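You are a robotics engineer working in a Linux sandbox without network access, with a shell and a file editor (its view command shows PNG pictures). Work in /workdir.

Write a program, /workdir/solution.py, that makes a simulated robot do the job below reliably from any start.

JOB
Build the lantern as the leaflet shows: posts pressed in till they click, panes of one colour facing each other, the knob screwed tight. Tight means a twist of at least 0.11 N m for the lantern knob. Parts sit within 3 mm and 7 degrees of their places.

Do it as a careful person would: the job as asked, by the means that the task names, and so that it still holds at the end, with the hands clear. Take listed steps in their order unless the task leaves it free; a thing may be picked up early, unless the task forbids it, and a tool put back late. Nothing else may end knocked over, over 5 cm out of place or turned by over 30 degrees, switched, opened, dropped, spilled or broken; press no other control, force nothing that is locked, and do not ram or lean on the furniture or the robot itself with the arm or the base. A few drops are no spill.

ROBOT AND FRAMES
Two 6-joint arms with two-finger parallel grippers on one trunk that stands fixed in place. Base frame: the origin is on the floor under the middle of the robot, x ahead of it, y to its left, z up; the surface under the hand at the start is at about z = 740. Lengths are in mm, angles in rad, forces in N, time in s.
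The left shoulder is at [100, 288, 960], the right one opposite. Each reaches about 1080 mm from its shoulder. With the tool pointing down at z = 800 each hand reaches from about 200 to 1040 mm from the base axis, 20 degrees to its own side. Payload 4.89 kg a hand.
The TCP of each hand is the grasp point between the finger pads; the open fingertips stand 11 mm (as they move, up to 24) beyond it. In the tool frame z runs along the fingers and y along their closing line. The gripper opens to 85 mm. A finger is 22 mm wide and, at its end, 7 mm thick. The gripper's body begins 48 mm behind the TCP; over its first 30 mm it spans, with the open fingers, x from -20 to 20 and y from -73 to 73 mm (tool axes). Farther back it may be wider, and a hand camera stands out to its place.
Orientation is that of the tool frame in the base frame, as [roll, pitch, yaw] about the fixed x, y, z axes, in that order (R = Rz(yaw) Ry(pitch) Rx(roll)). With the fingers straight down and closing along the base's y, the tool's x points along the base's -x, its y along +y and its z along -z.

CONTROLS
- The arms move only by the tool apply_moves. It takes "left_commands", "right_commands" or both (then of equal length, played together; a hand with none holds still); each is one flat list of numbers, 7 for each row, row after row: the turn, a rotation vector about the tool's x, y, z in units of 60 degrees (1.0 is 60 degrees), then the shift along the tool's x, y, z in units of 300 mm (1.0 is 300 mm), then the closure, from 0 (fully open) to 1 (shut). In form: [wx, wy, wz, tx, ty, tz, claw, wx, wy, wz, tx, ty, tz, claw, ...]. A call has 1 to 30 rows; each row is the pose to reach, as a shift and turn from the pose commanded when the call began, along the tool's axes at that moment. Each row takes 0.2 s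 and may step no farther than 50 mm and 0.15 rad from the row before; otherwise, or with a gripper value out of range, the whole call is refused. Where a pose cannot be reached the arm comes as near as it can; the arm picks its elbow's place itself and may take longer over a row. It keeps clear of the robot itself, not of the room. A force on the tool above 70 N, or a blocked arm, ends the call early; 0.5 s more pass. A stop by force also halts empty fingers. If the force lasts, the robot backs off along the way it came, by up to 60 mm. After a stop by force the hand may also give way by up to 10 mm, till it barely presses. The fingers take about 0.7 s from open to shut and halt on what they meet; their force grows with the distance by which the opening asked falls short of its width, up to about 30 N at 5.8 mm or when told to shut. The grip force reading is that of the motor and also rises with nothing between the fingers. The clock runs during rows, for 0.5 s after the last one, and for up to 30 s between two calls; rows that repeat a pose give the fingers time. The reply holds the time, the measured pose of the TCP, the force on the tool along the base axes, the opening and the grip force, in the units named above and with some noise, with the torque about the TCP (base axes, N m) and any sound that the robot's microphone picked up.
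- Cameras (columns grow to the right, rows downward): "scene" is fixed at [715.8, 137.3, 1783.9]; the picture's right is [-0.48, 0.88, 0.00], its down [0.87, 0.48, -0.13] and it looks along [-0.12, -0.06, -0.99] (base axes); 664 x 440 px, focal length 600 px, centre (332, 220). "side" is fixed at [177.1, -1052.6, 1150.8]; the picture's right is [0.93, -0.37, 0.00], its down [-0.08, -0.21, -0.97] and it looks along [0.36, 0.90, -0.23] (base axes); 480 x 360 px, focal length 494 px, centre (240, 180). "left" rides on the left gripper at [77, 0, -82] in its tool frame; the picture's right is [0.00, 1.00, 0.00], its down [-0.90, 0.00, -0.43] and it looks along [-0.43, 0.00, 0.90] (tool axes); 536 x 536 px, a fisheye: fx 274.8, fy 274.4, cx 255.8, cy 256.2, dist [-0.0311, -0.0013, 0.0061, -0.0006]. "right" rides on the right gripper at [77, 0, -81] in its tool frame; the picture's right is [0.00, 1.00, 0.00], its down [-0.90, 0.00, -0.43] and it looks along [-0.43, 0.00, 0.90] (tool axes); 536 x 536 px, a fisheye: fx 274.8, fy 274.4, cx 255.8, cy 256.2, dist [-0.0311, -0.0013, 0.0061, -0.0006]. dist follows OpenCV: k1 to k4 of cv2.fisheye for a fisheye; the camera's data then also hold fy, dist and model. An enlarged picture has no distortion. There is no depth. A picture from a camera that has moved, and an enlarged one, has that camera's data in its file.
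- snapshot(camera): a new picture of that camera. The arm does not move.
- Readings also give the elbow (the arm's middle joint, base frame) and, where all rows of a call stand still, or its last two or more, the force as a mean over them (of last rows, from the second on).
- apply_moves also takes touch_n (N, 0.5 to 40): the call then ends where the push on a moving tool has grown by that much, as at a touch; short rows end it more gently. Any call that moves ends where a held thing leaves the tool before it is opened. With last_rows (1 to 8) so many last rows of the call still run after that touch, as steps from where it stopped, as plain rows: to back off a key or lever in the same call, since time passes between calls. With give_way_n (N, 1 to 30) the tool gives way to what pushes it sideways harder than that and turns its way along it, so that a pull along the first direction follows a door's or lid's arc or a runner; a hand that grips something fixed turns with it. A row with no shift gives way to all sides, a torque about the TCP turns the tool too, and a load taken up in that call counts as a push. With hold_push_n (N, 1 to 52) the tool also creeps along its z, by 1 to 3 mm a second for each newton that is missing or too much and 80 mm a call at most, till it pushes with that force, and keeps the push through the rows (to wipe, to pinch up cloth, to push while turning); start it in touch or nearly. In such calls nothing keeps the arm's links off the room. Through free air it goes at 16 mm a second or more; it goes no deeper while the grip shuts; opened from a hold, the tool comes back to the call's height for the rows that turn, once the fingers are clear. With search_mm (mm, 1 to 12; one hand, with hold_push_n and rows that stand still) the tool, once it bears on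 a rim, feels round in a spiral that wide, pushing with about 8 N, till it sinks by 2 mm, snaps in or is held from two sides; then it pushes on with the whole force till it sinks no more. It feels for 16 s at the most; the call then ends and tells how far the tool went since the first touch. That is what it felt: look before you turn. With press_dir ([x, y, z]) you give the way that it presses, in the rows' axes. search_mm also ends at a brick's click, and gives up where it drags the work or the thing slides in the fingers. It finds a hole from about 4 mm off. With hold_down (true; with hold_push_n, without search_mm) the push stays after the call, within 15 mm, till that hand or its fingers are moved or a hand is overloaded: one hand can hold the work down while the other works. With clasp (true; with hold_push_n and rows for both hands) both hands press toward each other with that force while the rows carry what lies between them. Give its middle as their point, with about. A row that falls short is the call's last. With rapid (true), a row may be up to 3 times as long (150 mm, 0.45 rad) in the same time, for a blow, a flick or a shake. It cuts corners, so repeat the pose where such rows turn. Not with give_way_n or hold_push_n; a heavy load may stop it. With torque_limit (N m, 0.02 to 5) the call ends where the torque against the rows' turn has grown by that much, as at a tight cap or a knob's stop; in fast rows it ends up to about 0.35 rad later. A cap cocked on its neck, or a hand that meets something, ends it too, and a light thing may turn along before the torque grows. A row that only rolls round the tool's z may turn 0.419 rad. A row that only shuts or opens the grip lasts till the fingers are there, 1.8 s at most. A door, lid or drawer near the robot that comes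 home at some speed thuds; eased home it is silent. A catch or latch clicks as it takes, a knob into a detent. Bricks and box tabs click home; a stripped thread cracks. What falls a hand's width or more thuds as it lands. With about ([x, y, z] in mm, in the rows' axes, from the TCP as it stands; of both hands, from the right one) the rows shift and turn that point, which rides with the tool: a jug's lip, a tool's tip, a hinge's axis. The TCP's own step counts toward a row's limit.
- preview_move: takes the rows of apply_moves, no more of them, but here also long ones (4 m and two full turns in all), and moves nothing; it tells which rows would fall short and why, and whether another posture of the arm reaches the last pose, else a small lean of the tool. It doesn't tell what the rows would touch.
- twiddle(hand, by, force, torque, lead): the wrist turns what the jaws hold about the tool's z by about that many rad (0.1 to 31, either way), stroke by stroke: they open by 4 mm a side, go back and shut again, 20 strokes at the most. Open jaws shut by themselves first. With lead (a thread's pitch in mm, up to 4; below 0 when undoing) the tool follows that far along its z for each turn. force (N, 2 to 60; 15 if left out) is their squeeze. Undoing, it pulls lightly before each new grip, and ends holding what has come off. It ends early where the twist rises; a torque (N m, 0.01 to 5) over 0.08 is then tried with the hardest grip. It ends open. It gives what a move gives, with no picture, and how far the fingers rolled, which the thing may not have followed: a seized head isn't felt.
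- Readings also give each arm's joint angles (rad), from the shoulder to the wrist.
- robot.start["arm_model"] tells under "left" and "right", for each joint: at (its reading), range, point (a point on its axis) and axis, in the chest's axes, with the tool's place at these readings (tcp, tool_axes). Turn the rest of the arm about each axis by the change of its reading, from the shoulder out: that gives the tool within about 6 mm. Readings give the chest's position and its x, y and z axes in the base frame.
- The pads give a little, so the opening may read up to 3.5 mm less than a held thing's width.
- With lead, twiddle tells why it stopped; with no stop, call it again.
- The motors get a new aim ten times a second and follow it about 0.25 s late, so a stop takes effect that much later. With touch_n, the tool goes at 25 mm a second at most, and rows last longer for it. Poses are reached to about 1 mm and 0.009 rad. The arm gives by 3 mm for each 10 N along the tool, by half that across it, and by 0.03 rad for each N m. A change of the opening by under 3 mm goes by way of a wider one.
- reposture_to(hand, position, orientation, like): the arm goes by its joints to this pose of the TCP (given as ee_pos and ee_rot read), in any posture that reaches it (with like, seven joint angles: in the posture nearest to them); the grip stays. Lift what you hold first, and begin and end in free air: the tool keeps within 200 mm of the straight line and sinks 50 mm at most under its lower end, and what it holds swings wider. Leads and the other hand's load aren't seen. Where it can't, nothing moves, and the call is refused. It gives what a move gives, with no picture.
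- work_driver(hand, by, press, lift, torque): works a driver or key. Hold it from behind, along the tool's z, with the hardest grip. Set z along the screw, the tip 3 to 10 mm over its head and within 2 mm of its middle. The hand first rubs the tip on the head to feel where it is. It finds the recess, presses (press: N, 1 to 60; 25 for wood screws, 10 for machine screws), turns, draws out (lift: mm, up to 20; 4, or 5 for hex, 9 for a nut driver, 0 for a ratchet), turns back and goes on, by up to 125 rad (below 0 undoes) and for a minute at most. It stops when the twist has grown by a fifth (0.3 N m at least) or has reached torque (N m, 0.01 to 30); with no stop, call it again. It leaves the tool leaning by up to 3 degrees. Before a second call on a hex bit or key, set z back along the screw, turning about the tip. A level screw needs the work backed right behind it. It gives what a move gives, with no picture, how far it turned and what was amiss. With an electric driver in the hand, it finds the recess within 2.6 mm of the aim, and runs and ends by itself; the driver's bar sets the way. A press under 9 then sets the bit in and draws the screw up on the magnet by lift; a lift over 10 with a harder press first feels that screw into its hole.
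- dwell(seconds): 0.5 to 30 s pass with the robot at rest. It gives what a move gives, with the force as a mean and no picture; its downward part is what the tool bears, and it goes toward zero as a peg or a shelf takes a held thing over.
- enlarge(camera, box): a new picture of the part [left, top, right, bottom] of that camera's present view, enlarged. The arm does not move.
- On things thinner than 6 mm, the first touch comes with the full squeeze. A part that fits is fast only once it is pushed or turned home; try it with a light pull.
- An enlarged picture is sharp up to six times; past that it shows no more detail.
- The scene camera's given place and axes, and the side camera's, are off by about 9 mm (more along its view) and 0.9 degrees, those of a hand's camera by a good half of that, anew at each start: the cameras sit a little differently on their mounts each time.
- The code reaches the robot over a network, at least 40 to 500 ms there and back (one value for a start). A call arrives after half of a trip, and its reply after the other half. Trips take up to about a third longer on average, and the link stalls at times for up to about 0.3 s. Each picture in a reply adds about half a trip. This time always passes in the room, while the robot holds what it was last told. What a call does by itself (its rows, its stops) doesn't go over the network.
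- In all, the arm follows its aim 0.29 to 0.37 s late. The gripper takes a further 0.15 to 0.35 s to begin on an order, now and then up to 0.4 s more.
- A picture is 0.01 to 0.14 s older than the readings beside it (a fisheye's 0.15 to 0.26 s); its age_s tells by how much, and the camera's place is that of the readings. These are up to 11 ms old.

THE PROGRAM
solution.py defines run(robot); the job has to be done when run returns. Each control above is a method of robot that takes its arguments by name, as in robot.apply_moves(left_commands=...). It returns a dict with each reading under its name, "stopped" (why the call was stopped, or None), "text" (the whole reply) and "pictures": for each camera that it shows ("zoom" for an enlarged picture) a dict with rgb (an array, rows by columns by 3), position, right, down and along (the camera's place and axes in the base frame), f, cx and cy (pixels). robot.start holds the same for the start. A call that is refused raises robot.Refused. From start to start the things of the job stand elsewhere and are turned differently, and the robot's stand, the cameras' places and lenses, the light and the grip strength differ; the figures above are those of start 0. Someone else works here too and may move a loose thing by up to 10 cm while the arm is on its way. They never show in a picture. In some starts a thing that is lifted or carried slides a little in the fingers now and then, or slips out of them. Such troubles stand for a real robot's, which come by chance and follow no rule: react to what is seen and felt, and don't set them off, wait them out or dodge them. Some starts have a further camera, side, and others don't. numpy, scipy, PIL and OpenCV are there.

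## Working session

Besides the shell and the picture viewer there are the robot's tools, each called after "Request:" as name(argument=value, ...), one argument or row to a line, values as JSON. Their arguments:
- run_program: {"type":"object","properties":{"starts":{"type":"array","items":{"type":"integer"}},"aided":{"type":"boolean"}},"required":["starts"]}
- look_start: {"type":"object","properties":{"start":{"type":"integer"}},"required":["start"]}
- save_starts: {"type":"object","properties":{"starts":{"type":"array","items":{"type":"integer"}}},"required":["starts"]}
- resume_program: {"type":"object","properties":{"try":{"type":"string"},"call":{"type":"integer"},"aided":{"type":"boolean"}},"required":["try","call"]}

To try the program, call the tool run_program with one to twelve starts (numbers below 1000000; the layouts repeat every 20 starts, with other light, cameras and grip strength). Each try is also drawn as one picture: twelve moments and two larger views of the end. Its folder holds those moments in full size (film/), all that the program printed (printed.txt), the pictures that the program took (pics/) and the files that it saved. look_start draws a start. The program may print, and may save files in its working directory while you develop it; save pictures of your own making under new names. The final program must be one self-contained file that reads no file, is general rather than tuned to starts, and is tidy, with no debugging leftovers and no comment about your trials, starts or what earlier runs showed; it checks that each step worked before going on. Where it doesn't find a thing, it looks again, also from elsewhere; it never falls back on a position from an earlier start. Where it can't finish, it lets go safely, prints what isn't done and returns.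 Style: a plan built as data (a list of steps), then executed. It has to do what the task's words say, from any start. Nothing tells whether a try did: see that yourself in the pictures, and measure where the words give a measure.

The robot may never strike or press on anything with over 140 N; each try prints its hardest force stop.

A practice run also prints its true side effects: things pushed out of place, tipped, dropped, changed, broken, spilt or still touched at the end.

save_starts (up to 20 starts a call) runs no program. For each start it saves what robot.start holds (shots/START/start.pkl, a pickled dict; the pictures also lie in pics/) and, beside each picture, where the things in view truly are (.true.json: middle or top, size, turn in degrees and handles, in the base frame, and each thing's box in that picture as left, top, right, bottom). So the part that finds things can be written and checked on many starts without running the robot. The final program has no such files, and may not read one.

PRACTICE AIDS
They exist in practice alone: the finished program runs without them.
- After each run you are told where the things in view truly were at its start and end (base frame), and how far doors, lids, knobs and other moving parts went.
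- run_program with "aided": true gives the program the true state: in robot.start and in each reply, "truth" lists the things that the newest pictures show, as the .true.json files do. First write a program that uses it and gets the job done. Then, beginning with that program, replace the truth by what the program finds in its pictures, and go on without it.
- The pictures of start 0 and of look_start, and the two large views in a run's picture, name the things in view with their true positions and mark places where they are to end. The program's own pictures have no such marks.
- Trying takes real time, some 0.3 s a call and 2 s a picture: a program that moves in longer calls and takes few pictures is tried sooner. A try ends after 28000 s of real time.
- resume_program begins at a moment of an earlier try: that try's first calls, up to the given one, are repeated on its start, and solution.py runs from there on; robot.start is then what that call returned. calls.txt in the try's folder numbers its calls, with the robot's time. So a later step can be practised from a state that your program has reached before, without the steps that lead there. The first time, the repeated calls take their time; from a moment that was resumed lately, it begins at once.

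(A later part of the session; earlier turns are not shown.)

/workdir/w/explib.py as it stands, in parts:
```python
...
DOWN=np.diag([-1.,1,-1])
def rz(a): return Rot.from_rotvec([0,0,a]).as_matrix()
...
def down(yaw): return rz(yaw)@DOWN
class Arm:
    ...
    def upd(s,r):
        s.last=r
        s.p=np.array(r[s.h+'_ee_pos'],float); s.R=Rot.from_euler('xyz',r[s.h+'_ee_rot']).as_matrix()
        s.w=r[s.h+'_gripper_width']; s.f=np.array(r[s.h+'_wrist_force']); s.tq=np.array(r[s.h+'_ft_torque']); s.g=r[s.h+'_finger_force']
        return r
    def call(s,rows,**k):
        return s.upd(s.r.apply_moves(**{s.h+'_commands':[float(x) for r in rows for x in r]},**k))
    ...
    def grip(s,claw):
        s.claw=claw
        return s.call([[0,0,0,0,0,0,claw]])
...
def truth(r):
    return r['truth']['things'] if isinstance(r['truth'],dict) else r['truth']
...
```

```bash
cd /workdir; cat > w/play.py <<'E'
import pickle, numpy as np, sys
from scipy.spatial.transform import Rotation as Rot
np.set_printoptions(suppress=True,linewidth=200)
def fk(m,q):
    R=np.eye(3); t=np.zeros(3); ax=[];pt=[]
    for j in range(7):
        a=np.array(m['axis'][j],float); 
        if not a.any(): continue
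        a/=np.linalg.norm(a); p=np.array(m['point'][j]); ax.append(R@a); pt.append(R@p+t)
        Q=Rot.from_rotvec(a*(q[j]-m['at'][j])).as_matrix(); t=t+R@(p-Q@p); R=R@Q
    tcp=R@m['tcp']+t; ax=np.array(ax); pt=np.array(pt)
    return tcp+[0,0,960],R@np.array(m['tool_axes']).T,np.r_[np.cross(ax,tcp-pt).T,ax.T]
for st in (0,3):
    out,M=pickle.load(open(f'runs/006_start{st}/play.pkl','rb'))
    for hand in('right','left'):
        o=[x for x in out if x[0]==hand]; E=[];prev=None
        for i,(h,pc,Rc,p,R,q,t) in enumerate(o):
            f,Rf,J=fk(M[hand],q)
            e=np.r_[p-pc,Rot.from_matrix(R@Rc.T).as_rotvec()]
            dq=np.linalg.solve(J,e); E.append(dq)
            c=np.linalg.solve(J,np.r_[pc-prev[0],Rot.from_matrix(Rc@prev[1].T).as_rotvec()]) if prev else np.zeros(6)
            if st==0 and hand=='right': print(i,'e',e[:3].round(1),'dq',(dq*1e3).round(1),'cmd',(c*1e3).round(1),'fk',(f-p).round(1))
            prev=(pc,Rc)
        E=np.array(E)*1e3; print(st,hand,np.percentile(E,5,axis=0).round(2),np.percentile(E,95,axis=0).round(2))
E
python3 w/play.py
```

```text
0 e [-0.1 -0.4  0.1] dq [-1.2 -1.   1.2  0.6 -1.6 -0.6] cmd [0. 0. 0. 0. 0. 0.] fk [ 0.4 -0.4 -0.3]
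1 e [-0.2 -0.2  0.2] dq [-0.4 -0.9  0.7 -0.1 -0.4  0.2] cmd [ 0. -0. -0. -0. -0. -0.] fk [ 0.1  0.1 -0.4]
2 e [-0.2 -0.2  0.1] dq [-0.4 -0.8  0.8  0.1 -0.4  0.2] cmd [ 0. -0. -0. -0. -0. -0.] fk [ 0.1  0.1 -0.3]
3 e [-0.7 -0.2  0.1] dq [-0.2 -1.8  2.2  0.5 -0.4  0.4] cmd [-0.2  1.  -1.4 -0.4 -0.  -0.2] fk [ 0.1  0.1 -0.3]
4 e [-0.2  0.  -0.2] dq [-0.1 -0.3  1.   0.8 -0.4  0.5] cmd [-0.2  1.  -1.4 -0.4 -0.  -0.2] fk [0.6 0.3 0.6]
5 e [-0.7 -0.1  0. ] dq [-0.1 -1.6  2.3  0.7 -0.4  0.5] cmd [-0.2  1.  -1.4 -0.4 -0.  -0.2] fk [-0.1  0.2 -0.5]
6 e [ 0.2 -0.4  0.1] dq [-0.9 -0.2 -0.  -0.1 -0.4 -0.3] cmd [-0.2  1.  -1.4 -0.4 -0.  -0.2] fk [-0.3 -0.5  0. ]
7 e [ 0.6 -0.4  0.2] dq [-1.   0.6 -1.3 -0.6 -0.4 -0.4] cmd [ 0.2 -1.   1.4  0.4  0.   0.2] fk [-0.2 -0.5 -0.1]
8 e [-0.3  0.1  0. ] dq [ 0.3 -1.4  2.5  3.1  0.1  0.9] cmd [ 0.2 -1.   1.4  0.4  0.   0.2] fk [-0.  -0.  -0.5]
9 e [ 0.2  0.1 -0.1] dq [-0.1  0.5 -0.4  0.2 -0.4  0.5] cmd [ 0.2 -1.   1.4  0.4  0.   0.2] fk [0.7 0.2 0.5]
10 e [0.7 0.1 0. ] dq [-0.3  1.4 -2.  -0.4 -0.4  0.3] cmd [ 0.2 -1.   1.4  0.4  0.   0.2] fk [0.7 0.2 0.4]
11 e [ 0.5 -0.5  0.2] dq [-1.1  0.3 -0.9 -0.5 -0.4 -0.6] cmd [ 0.2 -1.   1.4  0.4  0.   0.2] fk [-0.1  0.4 -0.4]
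12 e [ 1.  -0.4  0. ] dq [-1.2  1.5 -2.1 -0.5 -0.4 -0.6] cmd [ 0.2 -1.   1.4  0.4  0.   0.2] fk [-0.1  0.3 -0.2]
13 e [0.1 0.1 0.1] dq [ 0.1 -0.7  1.2  2.6  0.1  0.7] cmd [ 0.2 -1.   1.4  0.4  0.   0.2] fk [ 0.6 -0.4  0.9]
14 e [-0.3 -0.3  0.2] dq [-0.5 -1.2  1.1  0.  -0.4  0.1] cmd [ 0.2 -1.   1.4  0.4  0.   0.2] fk [-0.  -0.3 -0.4]
15 e [ 0.5 -0.7  0. ] dq [-1.5  0.2 -0.3  0.  -0.4 -0.9] cmd [-0.2  1.  -1.4 -0.4 -0.  -0.2] fk [ 0.3 -0.8  0.8]
16 e [ 0.1 -0.7  0.1] dq [-1.3 -0.7  0.7  0.1 -0.4 -0.7] cmd [-0.2  1.  -1.4 -0.4 -0.  -0.2] fk [ 0.6 -0.7  0.9]
17 e [ 0.4 -0.1  0.1] dq [-0.5  0.5 -1.  -0.4 -0.4  0.1] cmd [-0.2  1.  -1.4 -0.4 -0.  -0.2] fk [ 0.  -0.  -0.3]
18 e [ 0.  -0.1  0.2] dq [-0.3 -0.4 -0.  -0.3 -0.4  0.3] cmd [-0.2  1.  -1.4 -0.4 -0.  -0.2] fk [-0.1 -0.  -0.4]
19 e [ 0.7 -0.2  0.2] dq [-0.7  1.  -1.9 -0.8 -0.4 -0.1] cmd [ 0.8  0.5 -0.7 -0.2  0.   0.8] fk [ 0.3 -0.2  0. ]
20 e [0.4 0.  0.4] dq [-0.3  0.4 -1.6 -1.1 -0.4  0.3] cmd [ 0.8  0.5 -0.7 -0.2  0.   0.8] fk [-0.2  0.2 -0.9]
21 e [ 0.4 -0.5  0.4] dq [-1.1 -0.1 -0.9 -0.9 -0.4 -0.5] cmd [ 0.8  0.5 -0.7 -0.2  0.   0.8] fk [0.5 0.4 0. ]
22 e [-0.1 -0.4  0. ] dq [-0.8 -0.7  1.   0.4 -0.4 -0.2] cmd [ 0.8  0.5 -0.7 -0.2  0.   0.8] fk [-0.3  0.7 -0.5]
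23 e [ 0.3 -0.7  0.1] dq [-1.4 -0.3  0.1 -0.1 -0.4 -0.8] cmd [-0.8 -0.5  0.7  0.2 -0.  -0.8] fk [0.6 0.6 0.3]
24 e [ 0.3 -0.2  0. ] dq [-0.6  0.3 -0.4 -0.  -0.4  0. ] cmd [-0.8 -0.5  0.7  0.2 -0.  -0.8] fk [0.6 0.6 0.4]
25 e [ 0.7 -0.4  0.2] dq [-1.1  0.8 -1.6 -0.7 -0.4 -0.5] cmd [-0.8 -0.5  0.7  0.2 -0.  -0.8] fk [0.7 0.2 0.2]
26 e [ 0.  -0.4  0.2] dq [-0.6 -1.5  2.   2.6  0.1 -0. ] cmd [-0.8 -0.5  0.7  0.2 -0.  -0.8] fk [-0.1  0.3 -0.4]
27 e [-0.1  0.1  0.1] dq [ 0.  -0.3  0.1 -0.  -0.4  0.6] cmd [-0.8 -0.5  0.7  0.2 -0.  -0.8] fk [ 0.   0.3 -0.3]
28 e [-0.1  0.6  0.1] dq [ 0.8  0.2 -0.5 -0.2 -0.4  1.4] cmd [-0.8 -0.5  0.7  0.2 -0.  -0.8] fk [ 0.   0.3 -0.3]
29 e [-0.5 -0.3  0.5] dq [-0.5 -1.8  1.2 -0.6 -0.4  0.1] cmd [-0.8 -0.5  0.7  0.2 -0.  -0.8] fk [ 0.5 -0.2  0.5]
30 e [-0.5  0.2  0.4] dq [ 0.4 -1.2  0.6 -0.5 -0.4  0.9] cmd [-0.8 -0.5  0.7  0.2 -0.  -0.8] fk [ 0.5 -0.2  0.6]
31 e [-0.5 -0.3  0.4] dq [-0.5 -1.7  1.3 -0.3 -0.4  0.1] cmd [ 0.8  0.5 -0.7 -0.2  0.   0.8] fk [ 0.5 -0.2  0.6]
32 e [-0.1  0.6  0.2] dq [ 0.8  0.1 -0.7 -0.5 -0.4  1.4] cmd [ 0.8  0.5 -0.7 -0.2  0.   0.8] fk [ 0.   0.3 -0.4]
33 e [-0.1  0.1  0.3] dq [ 0.  -0.4 -0.2 -0.5 -0.4  0.6] cmd [ 0.8  0.5 -0.7 -0.2  0.   0.8] fk [ 0.   0.3 -0.5]
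34 e [0.3 1.1 0.1] dq [ 1.5  1.5 -2.4 -0.7 -0.4  2.1] cmd [ 0.8  0.5 -0.7 -0.2  0.   0.8] fk [0.6 0.3 0.3]
35 e [0.3 1.2 0.2] dq [ 3.2  2.4 -4.1 -2.5  3.5  3.8] cmd [-1.5 -0.9  1.5  1.5 -3.9 -1.5] fk [0.6 0.2 0.2]
36 e [ 0.2  1.1 -0.8] dq [ 1.5  3.9 -4.3 -4.4 -0.5  1.1] cmd [-1.6 -0.9  1.5  1.5 -3.9 -1.6] fk [ 0.1 -0.1  0.1]
37 e [ 0.6 -0.1 -0.6] dq [-0.3  0.3  2.1  5.4  0.1 -0.8] cmd [-1.6 -0.9  1.5  1.5 -3.9 -1.5] fk [ 0.5 -0.1  0.3]
38 e [ 0.6 -0.1 -0.5] dq [-1.9 -0.7  3.4  6.7 -3.8 -2.3] cmd [ 1.6  0.9 -1.5 -1.5  3.9  1.5] fk [ 0.5 -0.1  0.2]
39 e [0.7 0.2 0.4] dq [ 1.2  1.  -2.1  0.3  2.8  0.6] cmd [ 1.6  0.9 -1.5 -1.5  3.9  1.5] fk [ 0.4 -0.   0.5]
40 e [0.7 0.2 0.4] dq [-0.4  0.1 -0.6  1.8 -1.1 -1. ] cmd [ 1.6  0.9 -1.5 -1.5  3.9  1.5] fk [ 0.4 -0.   0.5]
41 e [0.7 0.2 0.4] dq [-1.9 -0.7  0.8  3.3 -5.  -2.5] cmd [ 1.6  0.9 -1.5 -1.5  3.9  1.5] fk [ 0.4 -0.   0.5]
42 e [-0.3 -0.4  0.3] dq [ 0.3  0.1 -1.7 -4.1  2.1 -0.3] cmd [ 1.5  0.9 -1.5 -1.5  3.9  1.6] fk [-0.1  0.2 -0.1]
43 e [-0.3 -0.2  0.3] dq [ 2.2  1.2 -3.4 -5.7  5.9  1.6] cmd [-1.5 -0.9  1.5  1.5 -3.9 -1.6] fk [-0.1  0.  -0.1]
44 e [-0.3 -0.1  0.4] dq [-0.5 -2.2  2.6  2.7 -1.1 -1.1] cmd [-1.6 -0.9  1.5  1.5 -3.9 -1.5] fk [-0.2  0.4 -0.1]
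45 e [0.7 0.2 0.5] dq [ 1.4  2.4 -5.2 -4.6  3.3  0.9] cmd [-0.4  1.7 -3.3 -5.6 -0.9 -0.4] fk [ 0.5 -0.5 -0.2]
46 e [0.8 0.2 0.6] dq [ 1.7  0.9 -2.3  0.7  4.2  1.3] cmd [-0.4  1.7 -3.3 -5.6 -0.9 -0.4] fk [ 0.4 -0.5 -0.3]
47 e [ 0.1 -0.1  0.5] dq [ 1.8 -2.4  3.6  7.2  5.1  1.4] cmd [-0.4  1.7 -3.3 -5.6 -0.9 -0.4] fk [-0.  -0.5  0.2]
48 e [ 0.  -0.2 -0.5] dq [ 1.3 -0.2  2.3  4.1  4.2  0.9] cmd [ 0.4 -1.7  3.3  5.6  0.9  0.4] fk [ 0.3 -0.3  0.1]
49 e [ 0.  -0.2 -0.5] dq [ 1.   1.4 -1.1 -1.5  3.3  0.6] cmd [ 0.4 -1.7  3.3  5.6  0.9  0.4] fk [ 0.3 -0.3  0.1]
50 e [-0.1 -0.2 -0.3] dq [-0.5 -2.1  4.9  7.1 -0.6 -1.1] cmd [ 0.4 -1.6  3.3  5.6  0.9  0.4] fk [-0.1  0.6  0.4]
51 e [-0.1 -0.3 -0.5] dq [-1.2  0.4  0.4 -0.8 -2.  -1.8] cmd [ 0.4 -1.6  3.3  5.6  0.9  0.4] fk [0.  0.2 0.6]
52 e [-0.1 -0.3 -0.4] dq [-1.6  1.9 -3.1 -6.6 -2.9 -2.2] cmd [ 0.4 -1.6  3.3  5.6  0.9  0.4] fk [0.  0.2 0.5]
53 e [-0.1 -0.3 -0.4] dq [-1.2  0.3  0.2 -1.  -2.  -1.8] cmd [-0.4  1.6 -3.3 -5.6 -0.9 -0.4] fk [0.  0.2 0.5]
54 e [-0.1 -0.3 -0.4] dq [-0.9 -1.3  3.6  4.5 -1.1 -1.5] cmd [-0.4  1.6 -3.3 -5.6 -0.9 -0.4] fk [0.  0.2 0.5]
55 e [-0.1 -0.3  0.5] dq [-0.9 -2.1  2.1  2.4 -1.1  2.5] cmd [-0. -0.  0.  0. -0. -4.] fk [-0.3  0.1 -0.2]
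56 e [-0.1 -0.3 -0.4] dq [-0.9 -1.3  3.6  4.5 -1.1 -1.5] cmd [-0.  0. -0. -0. -0. -4.] fk [-0.1  0.7  0.5]
57 e [-0.1 -0.3 -0.4] dq [-0.9 -1.3  3.6  4.5 -1.1  2.5] cmd [-0.  0. -0. -0. -0. -4.] fk [-0.1  0.7  0.5]
58 e [-0.1 -0.3 -0.4] dq [-0.9 -1.3  3.6  4.5 -1.1 -1.5] cmd [ 0. -0.  0.  0.  0.  4.] fk [-0.1  0.7  0.5]
59 e [-0.1 -0.3 -0.4] dq [-0.9 -1.3  3.6  4.5 -1.1 -5.5] cmd [ 0. -0.  0.  0.  0.  4.] fk [-0.1  0.7  0.5]
60 e [-1.  -0.8 -0.3] dq [-1.2 -4.5  8.2  8.  -0.6 -0.8] cmd [ 0. -0.  0.  0.  0.  4.] fk [-0.2 -0.3 -0.2]
61 e [-0.2 -0.3 -0.2] dq [-0.8 -1.7  3.5  4.1 -1.1 -4.4] cmd [ 0. -0.  0.  0.  0.  4.] fk [-0.4  0.6  0.1]
62 e [-0.2 -0.2 -0.1] dq [-0.8 -1.3  2.4  2.5 -1.3 -0.2] cmd [ 0. -0.  0.  0.  0.  4.] fk [0.  0.6 0.2]
63 e [-0.2 -0.2 -0.1] dq [-0.8 -1.3  2.4  2.5 -1.3  3.8] cmd [-0.  0. -0. -0. -0. -4.] fk [0.  0.6 0.2]
64 e [-0.2 -0.2 -0.1] dq [-0.8 -1.3  2.4  2.5 -1.3 -0.2] cmd [-0.  0. -0. -0. -0. -4.] fk [0.  0.6 0.2]
65 e [0.1 0.3 0.3] dq [ 2.3 -0.4  0.4  2.7  4.6 -0.4] cmd [-1.7  9.2 -2.5  5.3 -5.9  1.5] fk [ 0.3 -0.7 -0.3]
66 e [0.1 0.3 0.5] dq [ 2.3 -0.5  0.1  2.2  4.6 -0.4] cmd [ 0. -0. -0. -0. -0. -0.] fk [ 0.2 -0.2 -0.5]
67 e [ 0.2 -0.3  0.2] dq [ 0.6 -1.2  2.2  4.3  3.  -3.6] cmd [  4.    8.5 -32.9 -33.6   2.7  15.5] fk [-0.6  0.4 -0.8]
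68 e [ 0.1 -0.4 -0.3] dq [ 0.8  0.9 -0.5 -0.2  3.8  0.9] cmd [  2.2 -20.   39.5  34.1   5.9 -11. ] fk [ 0.3 -0.4  0.3]
69 e [ 0.6 -1.1  0.4] dq [-2.6 -1.6  2.3  4.2 -1.7 -6.2] cmd [ -24.6 -131.1  113.8  209.7   -7.8  130. ] fk [ 0.3 -0.6  0.5]
70 e [ 1.2 -0.8  0.2] dq [-1.9  0.2 -0.3  2.3 -0.4 -5.8] cmd [  26.5  151.2 -130.6 -200.1   17.9 -123.7] fk [-0.1 -0.1 -0.8]
71 e [ 1.4 -0.6 -0.2] dq [-1.7  1.2 -0.5  3.1 -0.4 -3.6] cmd [ 0. -0. -0. -0. -0. -0.] fk [-0.3 -0.3 -0.4]
72 e [ 0.4 -0.3 -1.5] dq [-0.5  2.2  0.7  1.9  0.1  3.6] cmd [ 11.8  39.6 -66.4  -6.8  28.8   5.7] fk [ 0.2  0.3 -0.6]
73 e [ 2.3 -1.   0.8] dq [-1.8  2.2 -4.7 -0.3  1.4 -2.8] cmd [ -9.4 -39.3  64.4  -5.3 -11.9  -6.5] fk [-0.5 -0.5 -0.5]
74 e [ 1.6 -1.3  0.2] dq [-3.2  0.5 -0.4  3.  -1.2 -3.9] cmd [-16.1  -1.6 -14.6 -18.1 -24.4   0.9] fk [-0.2  0.1  0.9]
75 e [1.3 0.3 1.1] dq [-0.2  1.9 -5.8 -4.  -0.3 -0.5] cmd [24.9 15.1 27.  49.3  1.4 33.5] fk [-0.5  0.2 -0.2]
76 e [1.3 0.3 1.1] dq [-0.7  0.7 -3.4 -0.3 -1.7 -1.1] cmd [ 0. -0. -0. -0. -0. -0.] fk [-0.7  0.1 -1. ]
77 e [0.2 0.2 0.8] dq [-0.7 -1.1 -0.3  0.3 -2.4  1.1] cmd [ 40.1 -50.   33.2  41.  118.   -7.8] fk [ 0.3 -0.8 -0.5]
78 e [-0.2 -0.1  2.4] dq [ 0.6 -3.3 -1.6 -2.8  1.6  0.4] cmd [ -44.7   62.1  -63.3  -75.7 -100.2  -27.4] fk [ 0.1  0.4 -0.3]
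79 e [-0.6  0.5  0.8] dq [ 0.6 -2.7  2.1  2.1 -1.2 -0.7] cmd [ -1.2 -12.3   4.9   0.5   1.6  -0. ] fk [0.1 0.5 0. ]
80 e [-0.1  0.9  0.5] dq [ 1.9 -0.3 -0.6  0.7  1.2  1.6] cmd [ 7.8  0.2 -0.   3.6 12.8 -0.5] fk [-0.1  0.2 -0.3]
81 e [-0.1  0.7  0.5] dq [ 1.8 -1.3  1.3  3.6  1.7  1.5] cmd [ 0. -0. -0. -0. -0. -0.] fk [-0.1  0.4 -0.3]
82 e [ 0.4 -0.1 -0.2] dq [-0.9  0.1  0.7  2.1 -1.5  0.4] cmd [ -70.7   50.6  -79.9  -72.   -47.7 -137.1] fk [-0.   0.2  0. ]
83 e [ 1.1  0.2 -0.2] dq [0.7 0.2 1.8 7.8 2.1 1.8] cmd [ 82.9 -39.5  32.1   6.7  87.8 152. ] fk [-0.2 -0.1 -0.2]
84 e [-0.  -0.9 -1.2] dq [-0.8  0.4  2.8  3.1  1.6 -5.4] cmd [-12.8  -2.4  40.3  47.4 -49.4 -16. ] fk [ 0.1 -0.2 -0.2]
85 e [-0.4 -0.2 -0.6] dq [-0.6  1.3 -1.5 -4.8 -1.1 -3.1] cmd [-9.9  8.6 -4.6  5.1 -5.2 -1.8] fk [0.1 0.3 0.2]
86 e [-0.4 -0.3 -0.5] dq [-0.5  0.3  0.1 -2.2 -0.7 -3.1] cmd [ 0. -0. -0. -0. -0. -0.] fk [0.2 0.1 0.1]
87 e [-0.7 -0.5 -0.2] dq [-1.7 -3.5  6.   5.3 -2.8 -4.4] cmd [  7.5  -2.8 -16.4 -22.2   9.9   7.6] fk [0.2 0.1 0.2]
88 e [ 0.  -0.2 -0.2] dq [ 0.5 -1.1  2.8  4.5  2.1 -3.3] cmd [ 10.6 -10.2  12.   14.   12.7   2.4] fk [ 0.2 -0.5  0.4]
89 e [0.7 0.3 0. ] dq [-0.3  2.7 -4.6 -4.5 -1.4 -4.9] cmd [-35.9  57.5 -33.9  29.7 -20.5 -21.9] fk [ 0.  -0.  -0.1]
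90 e [ 1.3  0.5 -0.2] dq [-0.9  3.4 -4.5 -2.1 -3.2 -3.4] cmd [  6.1 -47.8  15.8  11.7  37.2  19.9] fk [-0.5  0.1 -0.2]
91 e [ 1.4  0.6 -0.2] dq [-0.8  3.7 -4.8 -2.1 -3.3 -5.3] cmd [ 0. -0. -0. -0. -0. -0.] fk [-0.2  0.1  0.3]
92 e [0.7 0.8 0.7] dq [ 1.2  2.1 -5.3 -4.2  0.4  1.4] cmd [ 32.   15.5  15.3 -65.2 -16.5   7.9] fk [ 0.7 -0.1  0.3]
93 e [0.3 0.  0.2] dq [-0.6  0.2 -0.8 -0.2 -1.5 -4.4] cmd [-56.4  30.4 -42.7   6.4 -52.8  35.3] fk [ 0.2 -0.3 -0.3]
94 e [1.2 0.  0.8] dq [ 1.1  1.4 -3.5 -0.3  3.9 -0.9] cmd [ 44.4 -14.9  31.1  35.6  57.2 -81.2] fk [-0.8  0.5 -1.1]
95 e [1.1 0.1 1. ] dq [ 0.7  2.3 -6.2 -4.9  2.2 -0.2] cmd [  0.7 -23.    2.3 -23.4 -21.   34.5] fk [-0.   0.3  0.3]
96 e [1.2 0.  1.1] dq [ 0.3  3.2 -8.2 -8.   1.8 -0.6] cmd [ 0. -0. -0. -0. -0. -0.] fk [-0.4  0.4  0.1]
97 e [1.2 0.  1.2] dq [ 0.3  3.  -8.3 -8.3  1.8 -0.6] cmd [ 0.   8.8 15.2 24.  -0.   0. ] fk [0.2 0.5 0.4]
98 e [ 0.9 -0.1  0.6] dq [ 0.3  2.7 -6.3 -6.6  1.8 -0.6] cmd [ 0.   9.3 14.6 23.9 -0.   0. ] fk [ 0.1  0.5 -0.1]
99 e [1.2 0.  0.5] dq [ 0.3  3.4 -7.1 -6.7  1.8 -0.6] cmd [-0.   9.9 14.  23.9  0.   0. ] fk [0.2 0.5 0.6]
100 e [ 0.8  0.1 -0.3] dq [ 0.6  3.5 -5.  -4.5  1.8 -0.2] cmd [-0.  10.4 13.4 23.8  0.   0. ] fk [0.2 0.3 0.7]
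101 e [ 0.9 -0.8  0.3] dq [-0.9  2.2 -4.9 -5.7  1.8 -1.7] cmd [ 0.  11.  12.8 23.7 -0.   0. ] fk [ 0.  -0.  -0.6]
102 e [-0.2 -1.   0.6] dq [-0.8 -0.5 -1.8 -5.3  1.8 -1.6] cmd [-0.  11.5 12.2 23.7 -0.  -0. ] fk [ 0.3 -0.  -0. ]
103 e [ 0.9 -1.4 -1.8] dq [-3.5  3.2  2.   4.7 -1.5 -3.1] cmd [-643.8 -411.2    4.  -408.3    1.8 -645.1] fk [-0.2 -0.7  0.2]
0 right [-1.89 -2.19 -5.73 -5.69 -2.77 -4.83] [1.82 3.19 3.55 5.41 4.13 2.04]
0 left [-2.2  -1.85 -5.41 -5.66 -5.81 -4.71] [2.92 3.67 3.53 4.76 1.7  4.24]
3 right [-2.36 -4.3  -5.51 -5.88 -3.28 -2.73] [2.03 2.35 6.05 5.86 4.69 3.07]
3 left [-3.5  -3.02 -7.42 -8.24 -2.32 -5.17] [1.63 3.21 5.06 4.56 3.21 3.47]
```

```bash
cd /workdir; cat > w/explib2.py <<'E'
class Arm2(Arm):
    def __init__(s,robot,hand):
        Arm.__init__(s,robot,hand); s.pc=s.p.copy(); s.Rc=s.R.copy()
    def move(s,p,R=None,step=45,claw=None,hold=0,**k):
        if claw is not None: s.claw=claw
        R=s.Rc if R is None else R; p=np.array(p,float)
        d=s.Rc.T@(p-s.pc); w=Rot.from_matrix(s.Rc.T@R).as_rotvec()
        n=int(max(1,np.ceil(np.linalg.norm(d)/step),np.ceil(np.linalg.norm(w)/0.14)))
        if n+hold>30:
            s.move(s.pc+(p-s.pc)/2,s.Rc@Rot.from_rotvec(w/2).as_matrix(),step,**k)
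            if s.last['stopped']: return s.last
            return s.move(p,R,step,hold=hold,**k)
        rows=[[*(w*i/n/(np.pi/3)),*(d*i/n/300),s.claw] for i in range(1,n+1)]
        rows+=[rows[-1]]*hold
        r=s.call(rows,**k)
        if r['stopped'] or 'give_way_n' in k or 'hold_push_n' in k:
            s.pc=s.p.copy(); s.Rc=R if np.linalg.norm(w)<.02 else s.R.copy()
        else:
            s.pc=p; s.Rc=R@Rot.from_rotvec(.15*Rot.from_matrix(R.T@s.R).as_rotvec()).as_matrix()
        return r
    def fine(s,p,R,pt=0,n=3):
        p=np.array(p,float); s.move(p+[0,0,2],R); want=p+R@[0,0,pt]
        for i in range(n):
            e=s.p+s.R@[0,0,pt]-want
            if np.hypot(*e[:2])<.45: break
            s.move(s.pc-[e[0]*.8,e[1]*.8,.7])
E
cat w/explib.py w/explib2.py > solution.py; cat >> solution.py <<'E'
def near(a,period,ref=0): return ref+(a-ref+period/2)%period-period/2
def run(robot):
    out=[]
    L,Rr=Arm2(robot,'left'),Arm2(robot,'right')
    S={'T':truth(robot.start)}
    def g(n): return [(np.array(t['centre'][:2]),np.radians(t['yaw']),t) for t in S['T'] if t['name']==n]
    def watch(A,tag):
        if 'truth' not in A.last: return
        T=truth(A.last)
        for t in T:
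            o=[u for u in S['T'] if u['name']==t['name']]
            if not o or 'vane' in t['name']: continue
            u=min(o,key=lambda u:np.linalg.norm(np.subtract(u['centre'],t['centre'])))
            d=np.linalg.norm(np.subtract(u['centre'],t['centre']))
            rel=A.R.T@(t['centre']-A.p)
            if np.linalg.norm(rel)<65 and A.g>5: print('     held',tag,t['name'],rel.round(1),'tilt',t['tilt'],'dyaw',round(near(t['yaw']-np.degrees(np.arctan2(A.R[1,1],A.R[0,1])),90),1))
            elif d>1.8: print('     MOVED',tag,A.last['t'],t['name'],u['centre'],'->',t['centre'],u['yaw'],t['yaw'],'tilt',t['tilt'],'hand',A.p)
        names={t['name'] for t in T}
        S['T']=T+[u for u in S['T'] if u['name'] not in names]
    def snap(A,name):
        r=robot.snapshot(camera=A.h); out.append((A.h,name,r['pictures'][A.h],A.p,A.R,A.w,r.get('truth')))
    def snd(A,tag):
        x=[l[:110] for l in A.last['text'].split('\n') if not l.startswith(('left_','right_','chest','t:','left j','right j'))]
        print(tag,A.last['t'],A.p,'w',A.w,'F',A.f,x or ''); watch(A,tag)
    def pick(A,name,get,z,w,zs=1000):
        xy,yaw=get(); R=down(yaw)
        A.move([*A.pc[:2],max(A.pc[2],zs)]); A.move([*xy,zs],R,claw=1-w/85); watch(A,'above')
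        xy,yaw=get(); R=down(yaw)
        A.fine(np.r_[xy,z+45],R); watch(A,'pre')
        if np.linalg.norm(get()[0]-xy)>2: return pick(A,name,get,z,w,zs)
        A.move([*A.pc[:2],z],step=20); watch(A,'at')
        A.grip(1); snd(A,name+' grip')
        A.move([*A.pc[:2],z+30],step=10); watch(A,'lift'); A.move([*xy,zs],R); snd(A,name+' up')
        if A.w<1.5: snap(A,'lost'); raise StopIteration
    def bp(x,y):
        B,by,_=g('lantern base')[0]; by=near(by,np.pi/2)
        return B+rz(by)[:2,:2]@[x,y],by
    def put(A,name,loc,z,dyaw,above,f,w,pt=0,zs=1000,rel=True,**k):
        xy,by=bp(*loc); R=down(by+dyaw); A.move([*xy,zs],R); snd(A,name+' carried')
        if A.w<1.5: snap(A,'lost'); raise StopIteration
        xy,by=bp(*loc); R=down(by+dyaw)
        A.fine(np.r_[xy,z+above],R,pt); watch(A,'over'); snap(A,name+' over')
        A.move([*A.pc[:2],z-3],step=5,touch_n=f,**k); snd(A,name+' down (want %.1f)'%z)
        if A.p[2]>z+3:
            A.move([*A.pc[:2],z-3],step=5,touch_n=f*1.5,give_way_n=2); snd(A,name+' again')
            if A.p[2]>z+3 and rel: raise StopIteration
        if rel: release(A,name,w,zs)
    def release(A,name,w,zs=1000):
        A.grip(1-w/85); A.move([*A.pc[:2],zs]); snd(A,name+' open')
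    def use(xy):
        A,O=(L,Rr) if xy[1]>0 else (Rr,L)
        if abs(O.pc[1])<440: O.move([480,450 if O is L else -450,1050],DOWN)
        return A
    def job():
        A=use(g('candle dish')[0][0])
        pick(A,'dish',lambda:(g('candle dish')[0][0],0),768,66); put(A,'dish',(0,0),768+26,0,10,6,62)
        A=use(g('beeswax candle')[0][0])
        pick(A,'candle',lambda:(g('beeswax candle')[0][0],0),787,60); put(A,'candle',(0,0),787+26+4,0,16,6,55)
        A=use([0,1])
        def free(n,per,ref):
            c=[t for k in n for t in g(k) if t[2]['foot_top_z'][0]<750]; t=min(c,key=lambda t:t[0][0]); return t[0],near(t[1],per,ref)
        for (sx,sy) in ((1,-1),(-1,-1),(1,1),(-1,1)):
            pick(A,'post',lambda:free(['lantern post'],np.pi/2,0),845,34)
            put(A,'post',(48*sx,48*sy),845+9,0,13,12,34,pt=98)
        for n,(sx,sy) in zip(['orange pane']*2+['green pane']*2,((0,-1),(0,1),(1,0),(-1,0))):
            pick(A,'pane',lambda:free([n],np.pi,-1.3),833,22)
            put(A,'pane',(48*sx,48*sy),833+21,-(np.pi/2 if sx else 0),103,9,15,pt=88)
        A=use([0,-1])
        def fr():
            xy,yaw,_=g('lantern frame')[0]; yaw=near(yaw,np.pi/2); return xy+rz(yaw)[:2,:2]@[0,-47.75],yaw
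        pick(A,'frame',fr,764.5,52)
        put(A,'frame',(0,-47.75),764.5+126,0,12,8,50)
        pick(A,'hood',lambda:(g('lantern hood')[0][0],near(g('lantern hood')[0][1],np.pi/2)),792,50)
        put(A,'hood',(0,0),792+139-8,0,12,8,50)
        pick(A,'knob',lambda:(g('lantern knob')[0][0],0),772.5,45,zs=1020)
        put(A,'knob',(0,0),772.5+139-8+46,0,15,4,50,zs=1020,rel=False)
        for k in range(4):
            A.upd(robot.twiddle(hand=A.h,by=25,lead=1.0,torque=0.16)); snd(A,'twiddle'); print(A.tq)
            if A.last['stopped']: break
        A.pc,A.Rc=A.p,A.R
        release(A,'knob',50,1050)
    try: job()
    except StopIteration: print('GAVE UP')
    pickle.dump(out,open('views.pkl','wb'))
E
```

```text
(no output)
```

Request:
run_program(
  starts=[0,1,2,3,4,5,6,7,8,9,10,11],
  aided=true,
)

```text
start 0: the program ran to its end; ended at 202 s after 155 calls; force stops 0; side effects: lantern pane is still touched; picture: runs/007_start0/film.png
truly, at the start (base frame, mm): lantern base middle [663.0, 15.0, 755.0], turned -5.0 degrees; candle dish middle [485.0, 212.0, 748.0], turned -102.0 degrees; beeswax candle middle [478.0, 70.0, 769.0], turned -143.0 degrees; orange pane middle [602.0, 303.0, 794.0], turned -77.0 degrees; orange pane middle [691.0, 324.0, 794.0], turned -77.0 degrees; green pane middle [646.0, 314.0, 794.0], turned -77.0 degrees; green pane middle [736.0, 335.0, 794.0], turned -77.0 degrees; lantern frame middle [648.0, -160.0, 746.0], turned -25.0 degrees; lantern hood middle [482.0, -75.0, 769.0], turned 62.0 degrees; lantern post middle [612.0, 152.0, 806.0], turned -82.0 degrees; lantern post middle [658.0, 158.0, 806.0], turned -82.0 degrees; lantern post middle [703.0, 165.0, 806.0], turned -82.0 degrees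; lantern post middle [749.0, 171.0, 806.0], turned -82.0 degrees; lantern knob middle [731.0, -291.0, 754.0], turned 136.0 degrees; pane holder middle [669.0, 319.0, 752.0], turned 13.0 degrees; post holder middle [680.0, 162.0, 748.0], turned 8.0 degrees
truly, at the end (base frame, mm): lantern base middle [663.0, 15.0, 756.0], turned -6.0 degrees; candle dish middle [662.0, 15.0, 774.0], turned -108.0 degrees; beeswax candle middle [663.0, 15.0, 799.0], turned -150.0 degrees; orange pane middle [657.0, -33.0, 815.0], turned -6.0 degrees; orange pane middle [668.0, 62.0, 815.0], turned -6.0 degrees; green pane middle [711.0, 7.0, 914.0], turned -96.0 degrees; green pane middle [736.0, 335.0, 794.0], turned -77.0 degrees; lantern frame middle [648.0, -160.0, 746.0], turned -25.0 degrees; lantern hood middle [482.0, -75.0, 769.0], turned 62.0 degrees; lantern post middle [705.0, -38.0, 816.0], turned -96.0 degrees; lantern post middle [610.0, -28.0, 816.0], turned -96.0 degrees; lantern post middle [716.0, 57.0, 816.0], turned -96.0 degrees; lantern post middle [620.0, 68.0, 816.0], turned -96.0 degrees; lantern knob middle [731.0, -291.0, 754.0], turned 136.0 degrees; lantern leaflet middle [920.0, -56.0, 873.0], turned -92.0 degrees; post holder middle [680.0, 162.0, 748.0], turned 8.0 degrees
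ern post [48.7 -0.1 37.1] tilt 0 dyaw -0.8
     MOVED pane down (want 854.0) 150.9 lantern post [715.0, 59.0, 816.0] -> [715.0, 57.0, 816.0] -95.0 -96.0 tilt 0 hand [658.5 -33.3 853.1]
pane open 154.1 [ 659.7  -31.2 1002.8] w 14.9 F [ 0.2  0.5 -1.3] 
pane grip 164.1 [691.  324.9 833.1] w 2.7 F [-0.3 -0.7 -0.5] 
     held pane grip orange pane [-1.  -0.1 39.1] tilt 0 dyaw 0.1
     held pane grip green pane [ -0.7 -46.2  39.3] tilt 0 dyaw 0.1
     held pane grip green pane [-0.3 46.3 38.9] tilt 0 dyaw 0.1
     held lift orange pane [-0.2  0.4 39.5] tilt 0 dyaw 0.1
pane up 167.0 [ 688.2  325.1 1000. ] w 2.7 F [-0.2 -0.3 -0.7] 
     held pane up orange pane [-1.  -0.4 39. ] tilt 0 dyaw -0.4
pane carried 169.5 [ 666.2   62.8 1000.4] w 2.7 F [ 0.1 -0.5 -1.2] 
     held pane carried orange pane [-0.6  0.3 39.4] tilt 0 dyaw -0.0
     held over orange pane [-0.7 -0.1 39.3] tilt 0 dyaw 0.1
pane down (want 854.0) 174.4 [667.2  61.7 952.5] w 2.7 F [-1.4  1.1  4.1] ['stopped in row 4 (left hand): the force on the tool changed by as much as was asked; the commanded pose now li']
     held pane down (want 854.0) orange pane [-0.6  0.4 39.5] tilt 0 dyaw 0.1
pane again 179.3 [667.1  61.9 854.2] w 2.7 F [-0.5  0.4  6.4] 
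     held pane again orange pane [-0.9  0.3 39.2] tilt 0 dyaw 0.1
     held pane again lantern post [-48.1   0.3  38.2] tilt 0 dyaw 0.1
     held pane again lantern post [47.4  0.1 38.2] tilt 0 dyaw 0.1
pane open 182.8 [666.3  61.5 996.5] w 14.9 F [0.2 0.2 0.2] 
pane grip 191.8 [646.  314.8 829.8] w 2.9 F [-0.3 -0.7  0.2] 
     held pane grip green pane [-0.8 -0.2 35.8] tilt 0 dyaw -0.3
     held lift green pane [-0.8  0.3 35.9] tilt 0 dyaw -0.3
pane up 194.7 [645.3 313.8 996.7] w 2.9 F [-0.8 -0.3 -0.9] 
     held pane up green pane [-0.9  0.5 35.7] tilt 0 dyaw -0.3
pane carried 196.9 [706.8  12.8 995.3] w 2.9 F [ 0.2 -0.4  0.4] 
     held pane carried green pane [-0.9  0.2 36.3] tilt 0 dyaw 0.2
     held over green pane [-0.6  0.6 35.8] tilt 0 dyaw 0.1
pane down (want 854.0) 201.1 [711.1   7.5 950.2] w 2.9 F [-0.4  3.3  1.6] ['stopped in row 4 (left hand): the force on the tool changed by as much as was asked; the commanded pose now li']
     held pane down (want 854.0) green pane [-0.9 -0.1 36.2] tilt 1 dyaw 0.1
pane again 202.2 [711.5   7.8 950.1] w 2.9 F [0.2 2.7 0.5] ['stopped in row 3 (left hand): the force on the tool changed by as much as was asked; the commanded pose now li']
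     held pane again green pane [-0.9  0.5 36.1] tilt 0 dyaw 0.3
GAVE UP

start 1: the program ran to its end; ended at 61 s after 33 calls; force stops 0; side effects: lantern candle is still touched; picture: runs/007_start1/film.png
truly, at the start (base frame, mm): lantern base middle [598.0, 111.0, 755.0], turned 77.0 degrees; candle dish middle [741.0, 114.0, 748.0], turned 38.0 degrees; beeswax candle middle [466.0, 155.0, 769.0], turned -125.0 degrees; orange pane middle [545.0, 396.0, 794.0], turned -104.0 degrees; orange pane middle [634.0, 374.0, 794.0], turned -104.0 degrees; green pane middle [589.0, 385.0, 794.0], turned -104.0 degrees; green pane middle [679.0, 363.0, 794.0], turned -104.0 degrees; lantern frame middle [751.0, -125.0, 746.0], turned 69.0 degrees; lantern hood middle [496.0, -81.0, 769.0], turned -120.0 degrees; lantern post middle [508.0, 257.0, 806.0], turned -99.0 degrees; lantern post middle [554.0, 250.0, 806.0], turned -99.0 degrees; lantern post middle [599.0, 242.0, 806.0], turned -99.0 degrees; lantern post middle [645.0, 235.0, 806.0], turned -99.0 degrees; lantern knob middle [486.0, -216.0, 754.0], turned -50.0 degrees; pane holder middle [612.0, 380.0, 752.0], turned -14.0 degrees; post holder middle [577.0, 246.0, 748.0], turned -9.0 degrees
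truly, at the end (base frame, mm): lantern base middle [598.0, 111.0, 755.0], turned 77.0 degrees; candle dish middle [598.0, 111.0, 774.0], turned 24.0 degrees; beeswax candle middle [598.0, 112.0, 799.0], turned -137.0 degrees; orange pane middle [545.0, 396.0, 794.0], turned -104.0 degrees; orange pane middle [634.0, 374.0, 794.0], turned -104.0 degrees; green pane middle [589.0, 385.0, 794.0], turned -104.0 degrees; green pane middle [679.0, 363.0, 794.0], turned -104.0 degrees; lantern frame middle [751.0, -125.0, 746.0], turned 69.0 degrees; lantern hood middle [496.0, -81.0, 769.0], turned -120.0 degrees; lantern post middle [508.0, 257.0, 806.0], turned -99.0 degrees; lantern post middle [554.0, 250.0, 806.0], turned -99.0 degrees; lantern post middle [599.0, 242.0, 806.0], turned -99.0 degrees; lantern post middle [645.0, 235.0, 806.0], turned -99.0 degrees; lantern knob middle [486.0, -216.0, 754.0], turned -50.0 degrees; post holder middle [577.0, 246.0, 748.0], turned -9.0 degrees; pane holder middle [612.0, 380.0, 752.0], turned -14.0 degrees
dish grip 16.8 [739.9 114.9 769.3] w 49.3 F [0.1 0.4 0.1] 
     held dish grip candle dish [-1.1  0.1 21.3] tilt 0 dyaw 38.0
     held lift candle dish [-0.8 -0.5 21.7] tilt 0 dyaw 38.0
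dish up 20.7 [739.8 116.7 999.7] w 49.3 F [ 1.3 -0.5 -2. ] 
     held dish up candle dish [-1.2  0.3 21.7] tilt 0 dyaw 38.0
dish carried 22.7 [ 596.6  110.6 1000.7] w 49.3 F [ 0.2  0.1 -1.2] 
     held dish carried candle dish [-0.3  0.4 21.7] tilt 0 dyaw 38.0
     held over lantern base [ 0.1 -0.  51.1] tilt 0 dyaw -0.0
     held over candle dish [-0.8  0.2 21.1] tilt 0 dyaw 38.0
dish down (want 794.0) 28.4 [597.5 110.9 796.1] w 49.3 F [0.1 0.9 0.2] ['stopped in row 3 (left hand): the force on the tool changed by as much as was asked; the commanded pose now li']
     held dish down (want 794.0) lantern base [-0.5  0.1 41.1] tilt 0 dyaw -0.0
     held dish down (want 794.0) candle dish [-0.5  0.2 21.1] tilt 3 dyaw 37.0
dish open 32.2 [ 597.1  111.4 1000.5] w 62.2 F [-0.1 -0.4 -1.3] 
candle grip 44.6 [466.4 155.1 787.7] w 39.1 F [ 0.4 -0.1 -0.9] 
     held candle grip beeswax candle [ 0.5 -0.1 18.7] tilt 0 dyaw -35.0
     held lift beeswax candle [ 0.9 -0.2 17.8] tilt 0 dyaw -35.0
candle up 48.4 [ 466.6  154.9 1000.3] w 39.1 F [-0.1  0.   0.1] 
     held candle up beeswax candle [ 0.6  0.  18.3] tilt 0 dyaw -35.0
candle carried 50.5 [599.1 110.2 998.5] w 39.1 F [-0.3  0.  -1.1] 
     held candle carried beeswax candle [ 0.2  0.8 22.5] tilt 0 dyaw -33.9
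     held over candle dish [ 0.6 -0.7 58.9] tilt 0 dyaw 37.1
     held over beeswax candle [ 0.9  0.2 22.9] tilt 0 dyaw -33.9
candle down (want 817.0) 58.9 [598.5 112.2 822.6] w 39.1 F [ 0.2 -0.3  1.2] ['stopped in row 4 (left hand): the force on the tool changed by as much as was asked; the commanded pose now li']
     held candle down (want 817.0) candle dish [ 0.1 -1.2 48.6] tilt 0 dyaw 37.1
     held candle down (want 817.0) beeswax candle [ 0.4 -0.3 23.6] tilt 0 dyaw -33.9
candle again 60.4 [598.6 112.1 822.6] w 39.1 F [0.2 0.6 0.8] ['stopped in row 2 (left hand): the force on the tool changed by as much as was asked; the commanded pose now li']
     held candle again candle dish [ 0.2 -1.2 48.6] tilt 0 dyaw 37.1
     held candle again beeswax candle [ 0.5 -0.2 23.6] tilt 0 dyaw -33.9
GAVE UP

start 2: the program ran to its end; ended at 47 s after 33 calls; force stops 0; side effects: lantern candle is still touched; picture: runs/007_start2/film.png
truly, at the start (base frame, mm): lantern base middle [668.0, 35.0, 755.0], turned -81.0 degrees; candle dish middle [804.0, 66.0, 748.0], turned 45.0 degrees; beeswax candle middle [515.0, 170.0, 769.0], turned 65.0 degrees; orange pane middle [610.0, 309.0, 794.0], turned -74.0 degrees; orange pane middle [699.0, 335.0, 794.0], turned -74.0 degrees; green pane middle [654.0, 322.0, 794.0], turned -74.0 degrees; green pane middle [743.0, 348.0, 794.0], turned -74.0 degrees; lantern frame middle [752.0, -195.0, 746.0], turned -116.0 degrees; lantern hood middle [537.0, -122.0, 769.0], turned 86.0 degrees; lantern post middle [664.0, 163.0, 806.0], turned -96.0 degrees; lantern post middle [710.0, 159.0, 806.0], turned -96.0 degrees; lantern post middle [756.0, 154.0, 806.0], turned -96.0 degrees; lantern post middle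 [801.0, 149.0, 806.0], turned -96.0 degrees; lantern knob middle [557.0, 33.0, 754.0], turned -3.0 degrees; pane holder middle [677.0, 329.0, 752.0], turned 16.0 degrees; carousel vane middle [634.0, -373.0, 763.0], turned 90.0 degrees
truly, at the end (base frame, mm): lantern base middle [668.0, 35.0, 755.0], turned -81.0 degrees; candle dish middle [668.0, 34.0, 774.0], turned 54.0 degrees; beeswax candle middle [668.0, 35.0, 800.0], turned 68.0 degrees; orange pane middle [610.0, 309.0, 794.0], turned -74.0 degrees; orange pane middle [699.0, 335.0, 794.0], turned -74.0 degrees; green pane middle [654.0, 322.0, 794.0], turned -74.0 degrees; green pane middle [743.0, 348.0, 794.0], turned -74.0 degrees; lantern frame middle [752.0, -195.0, 746.0], turned -116.0 degrees; lantern hood middle [537.0, -122.0, 769.0], turned 86.0 degrees; lantern post middle [664.0, 163.0, 806.0], turned -96.0 degrees; lantern post middle [710.0, 159.0, 806.0], turned -96.0 degrees; lantern post middle [756.0, 154.0, 806.0], turned -96.0 degrees; lantern post middle [801.0, 149.0, 806.0], turned -96.0 degrees; lantern knob middle [557.0, 33.0, 754.0], turned -3.0 degrees; post holder middle [733.0, 156.0, 748.0], turned -6.0 degrees; carousel vane middle [538.0, -373.0, 763.0], turned 90.0 degrees
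dish grip 15.8 [803.2  65.5 768.5] w 50.1 F [-0.6  0.7  0. ] 
     held dish grip candle dish [-0.8 -0.5 20.5] tilt 0 dyaw -45.0
     held lift candle dish [-0.1  0.5 20.4] tilt 0 dyaw -45.0
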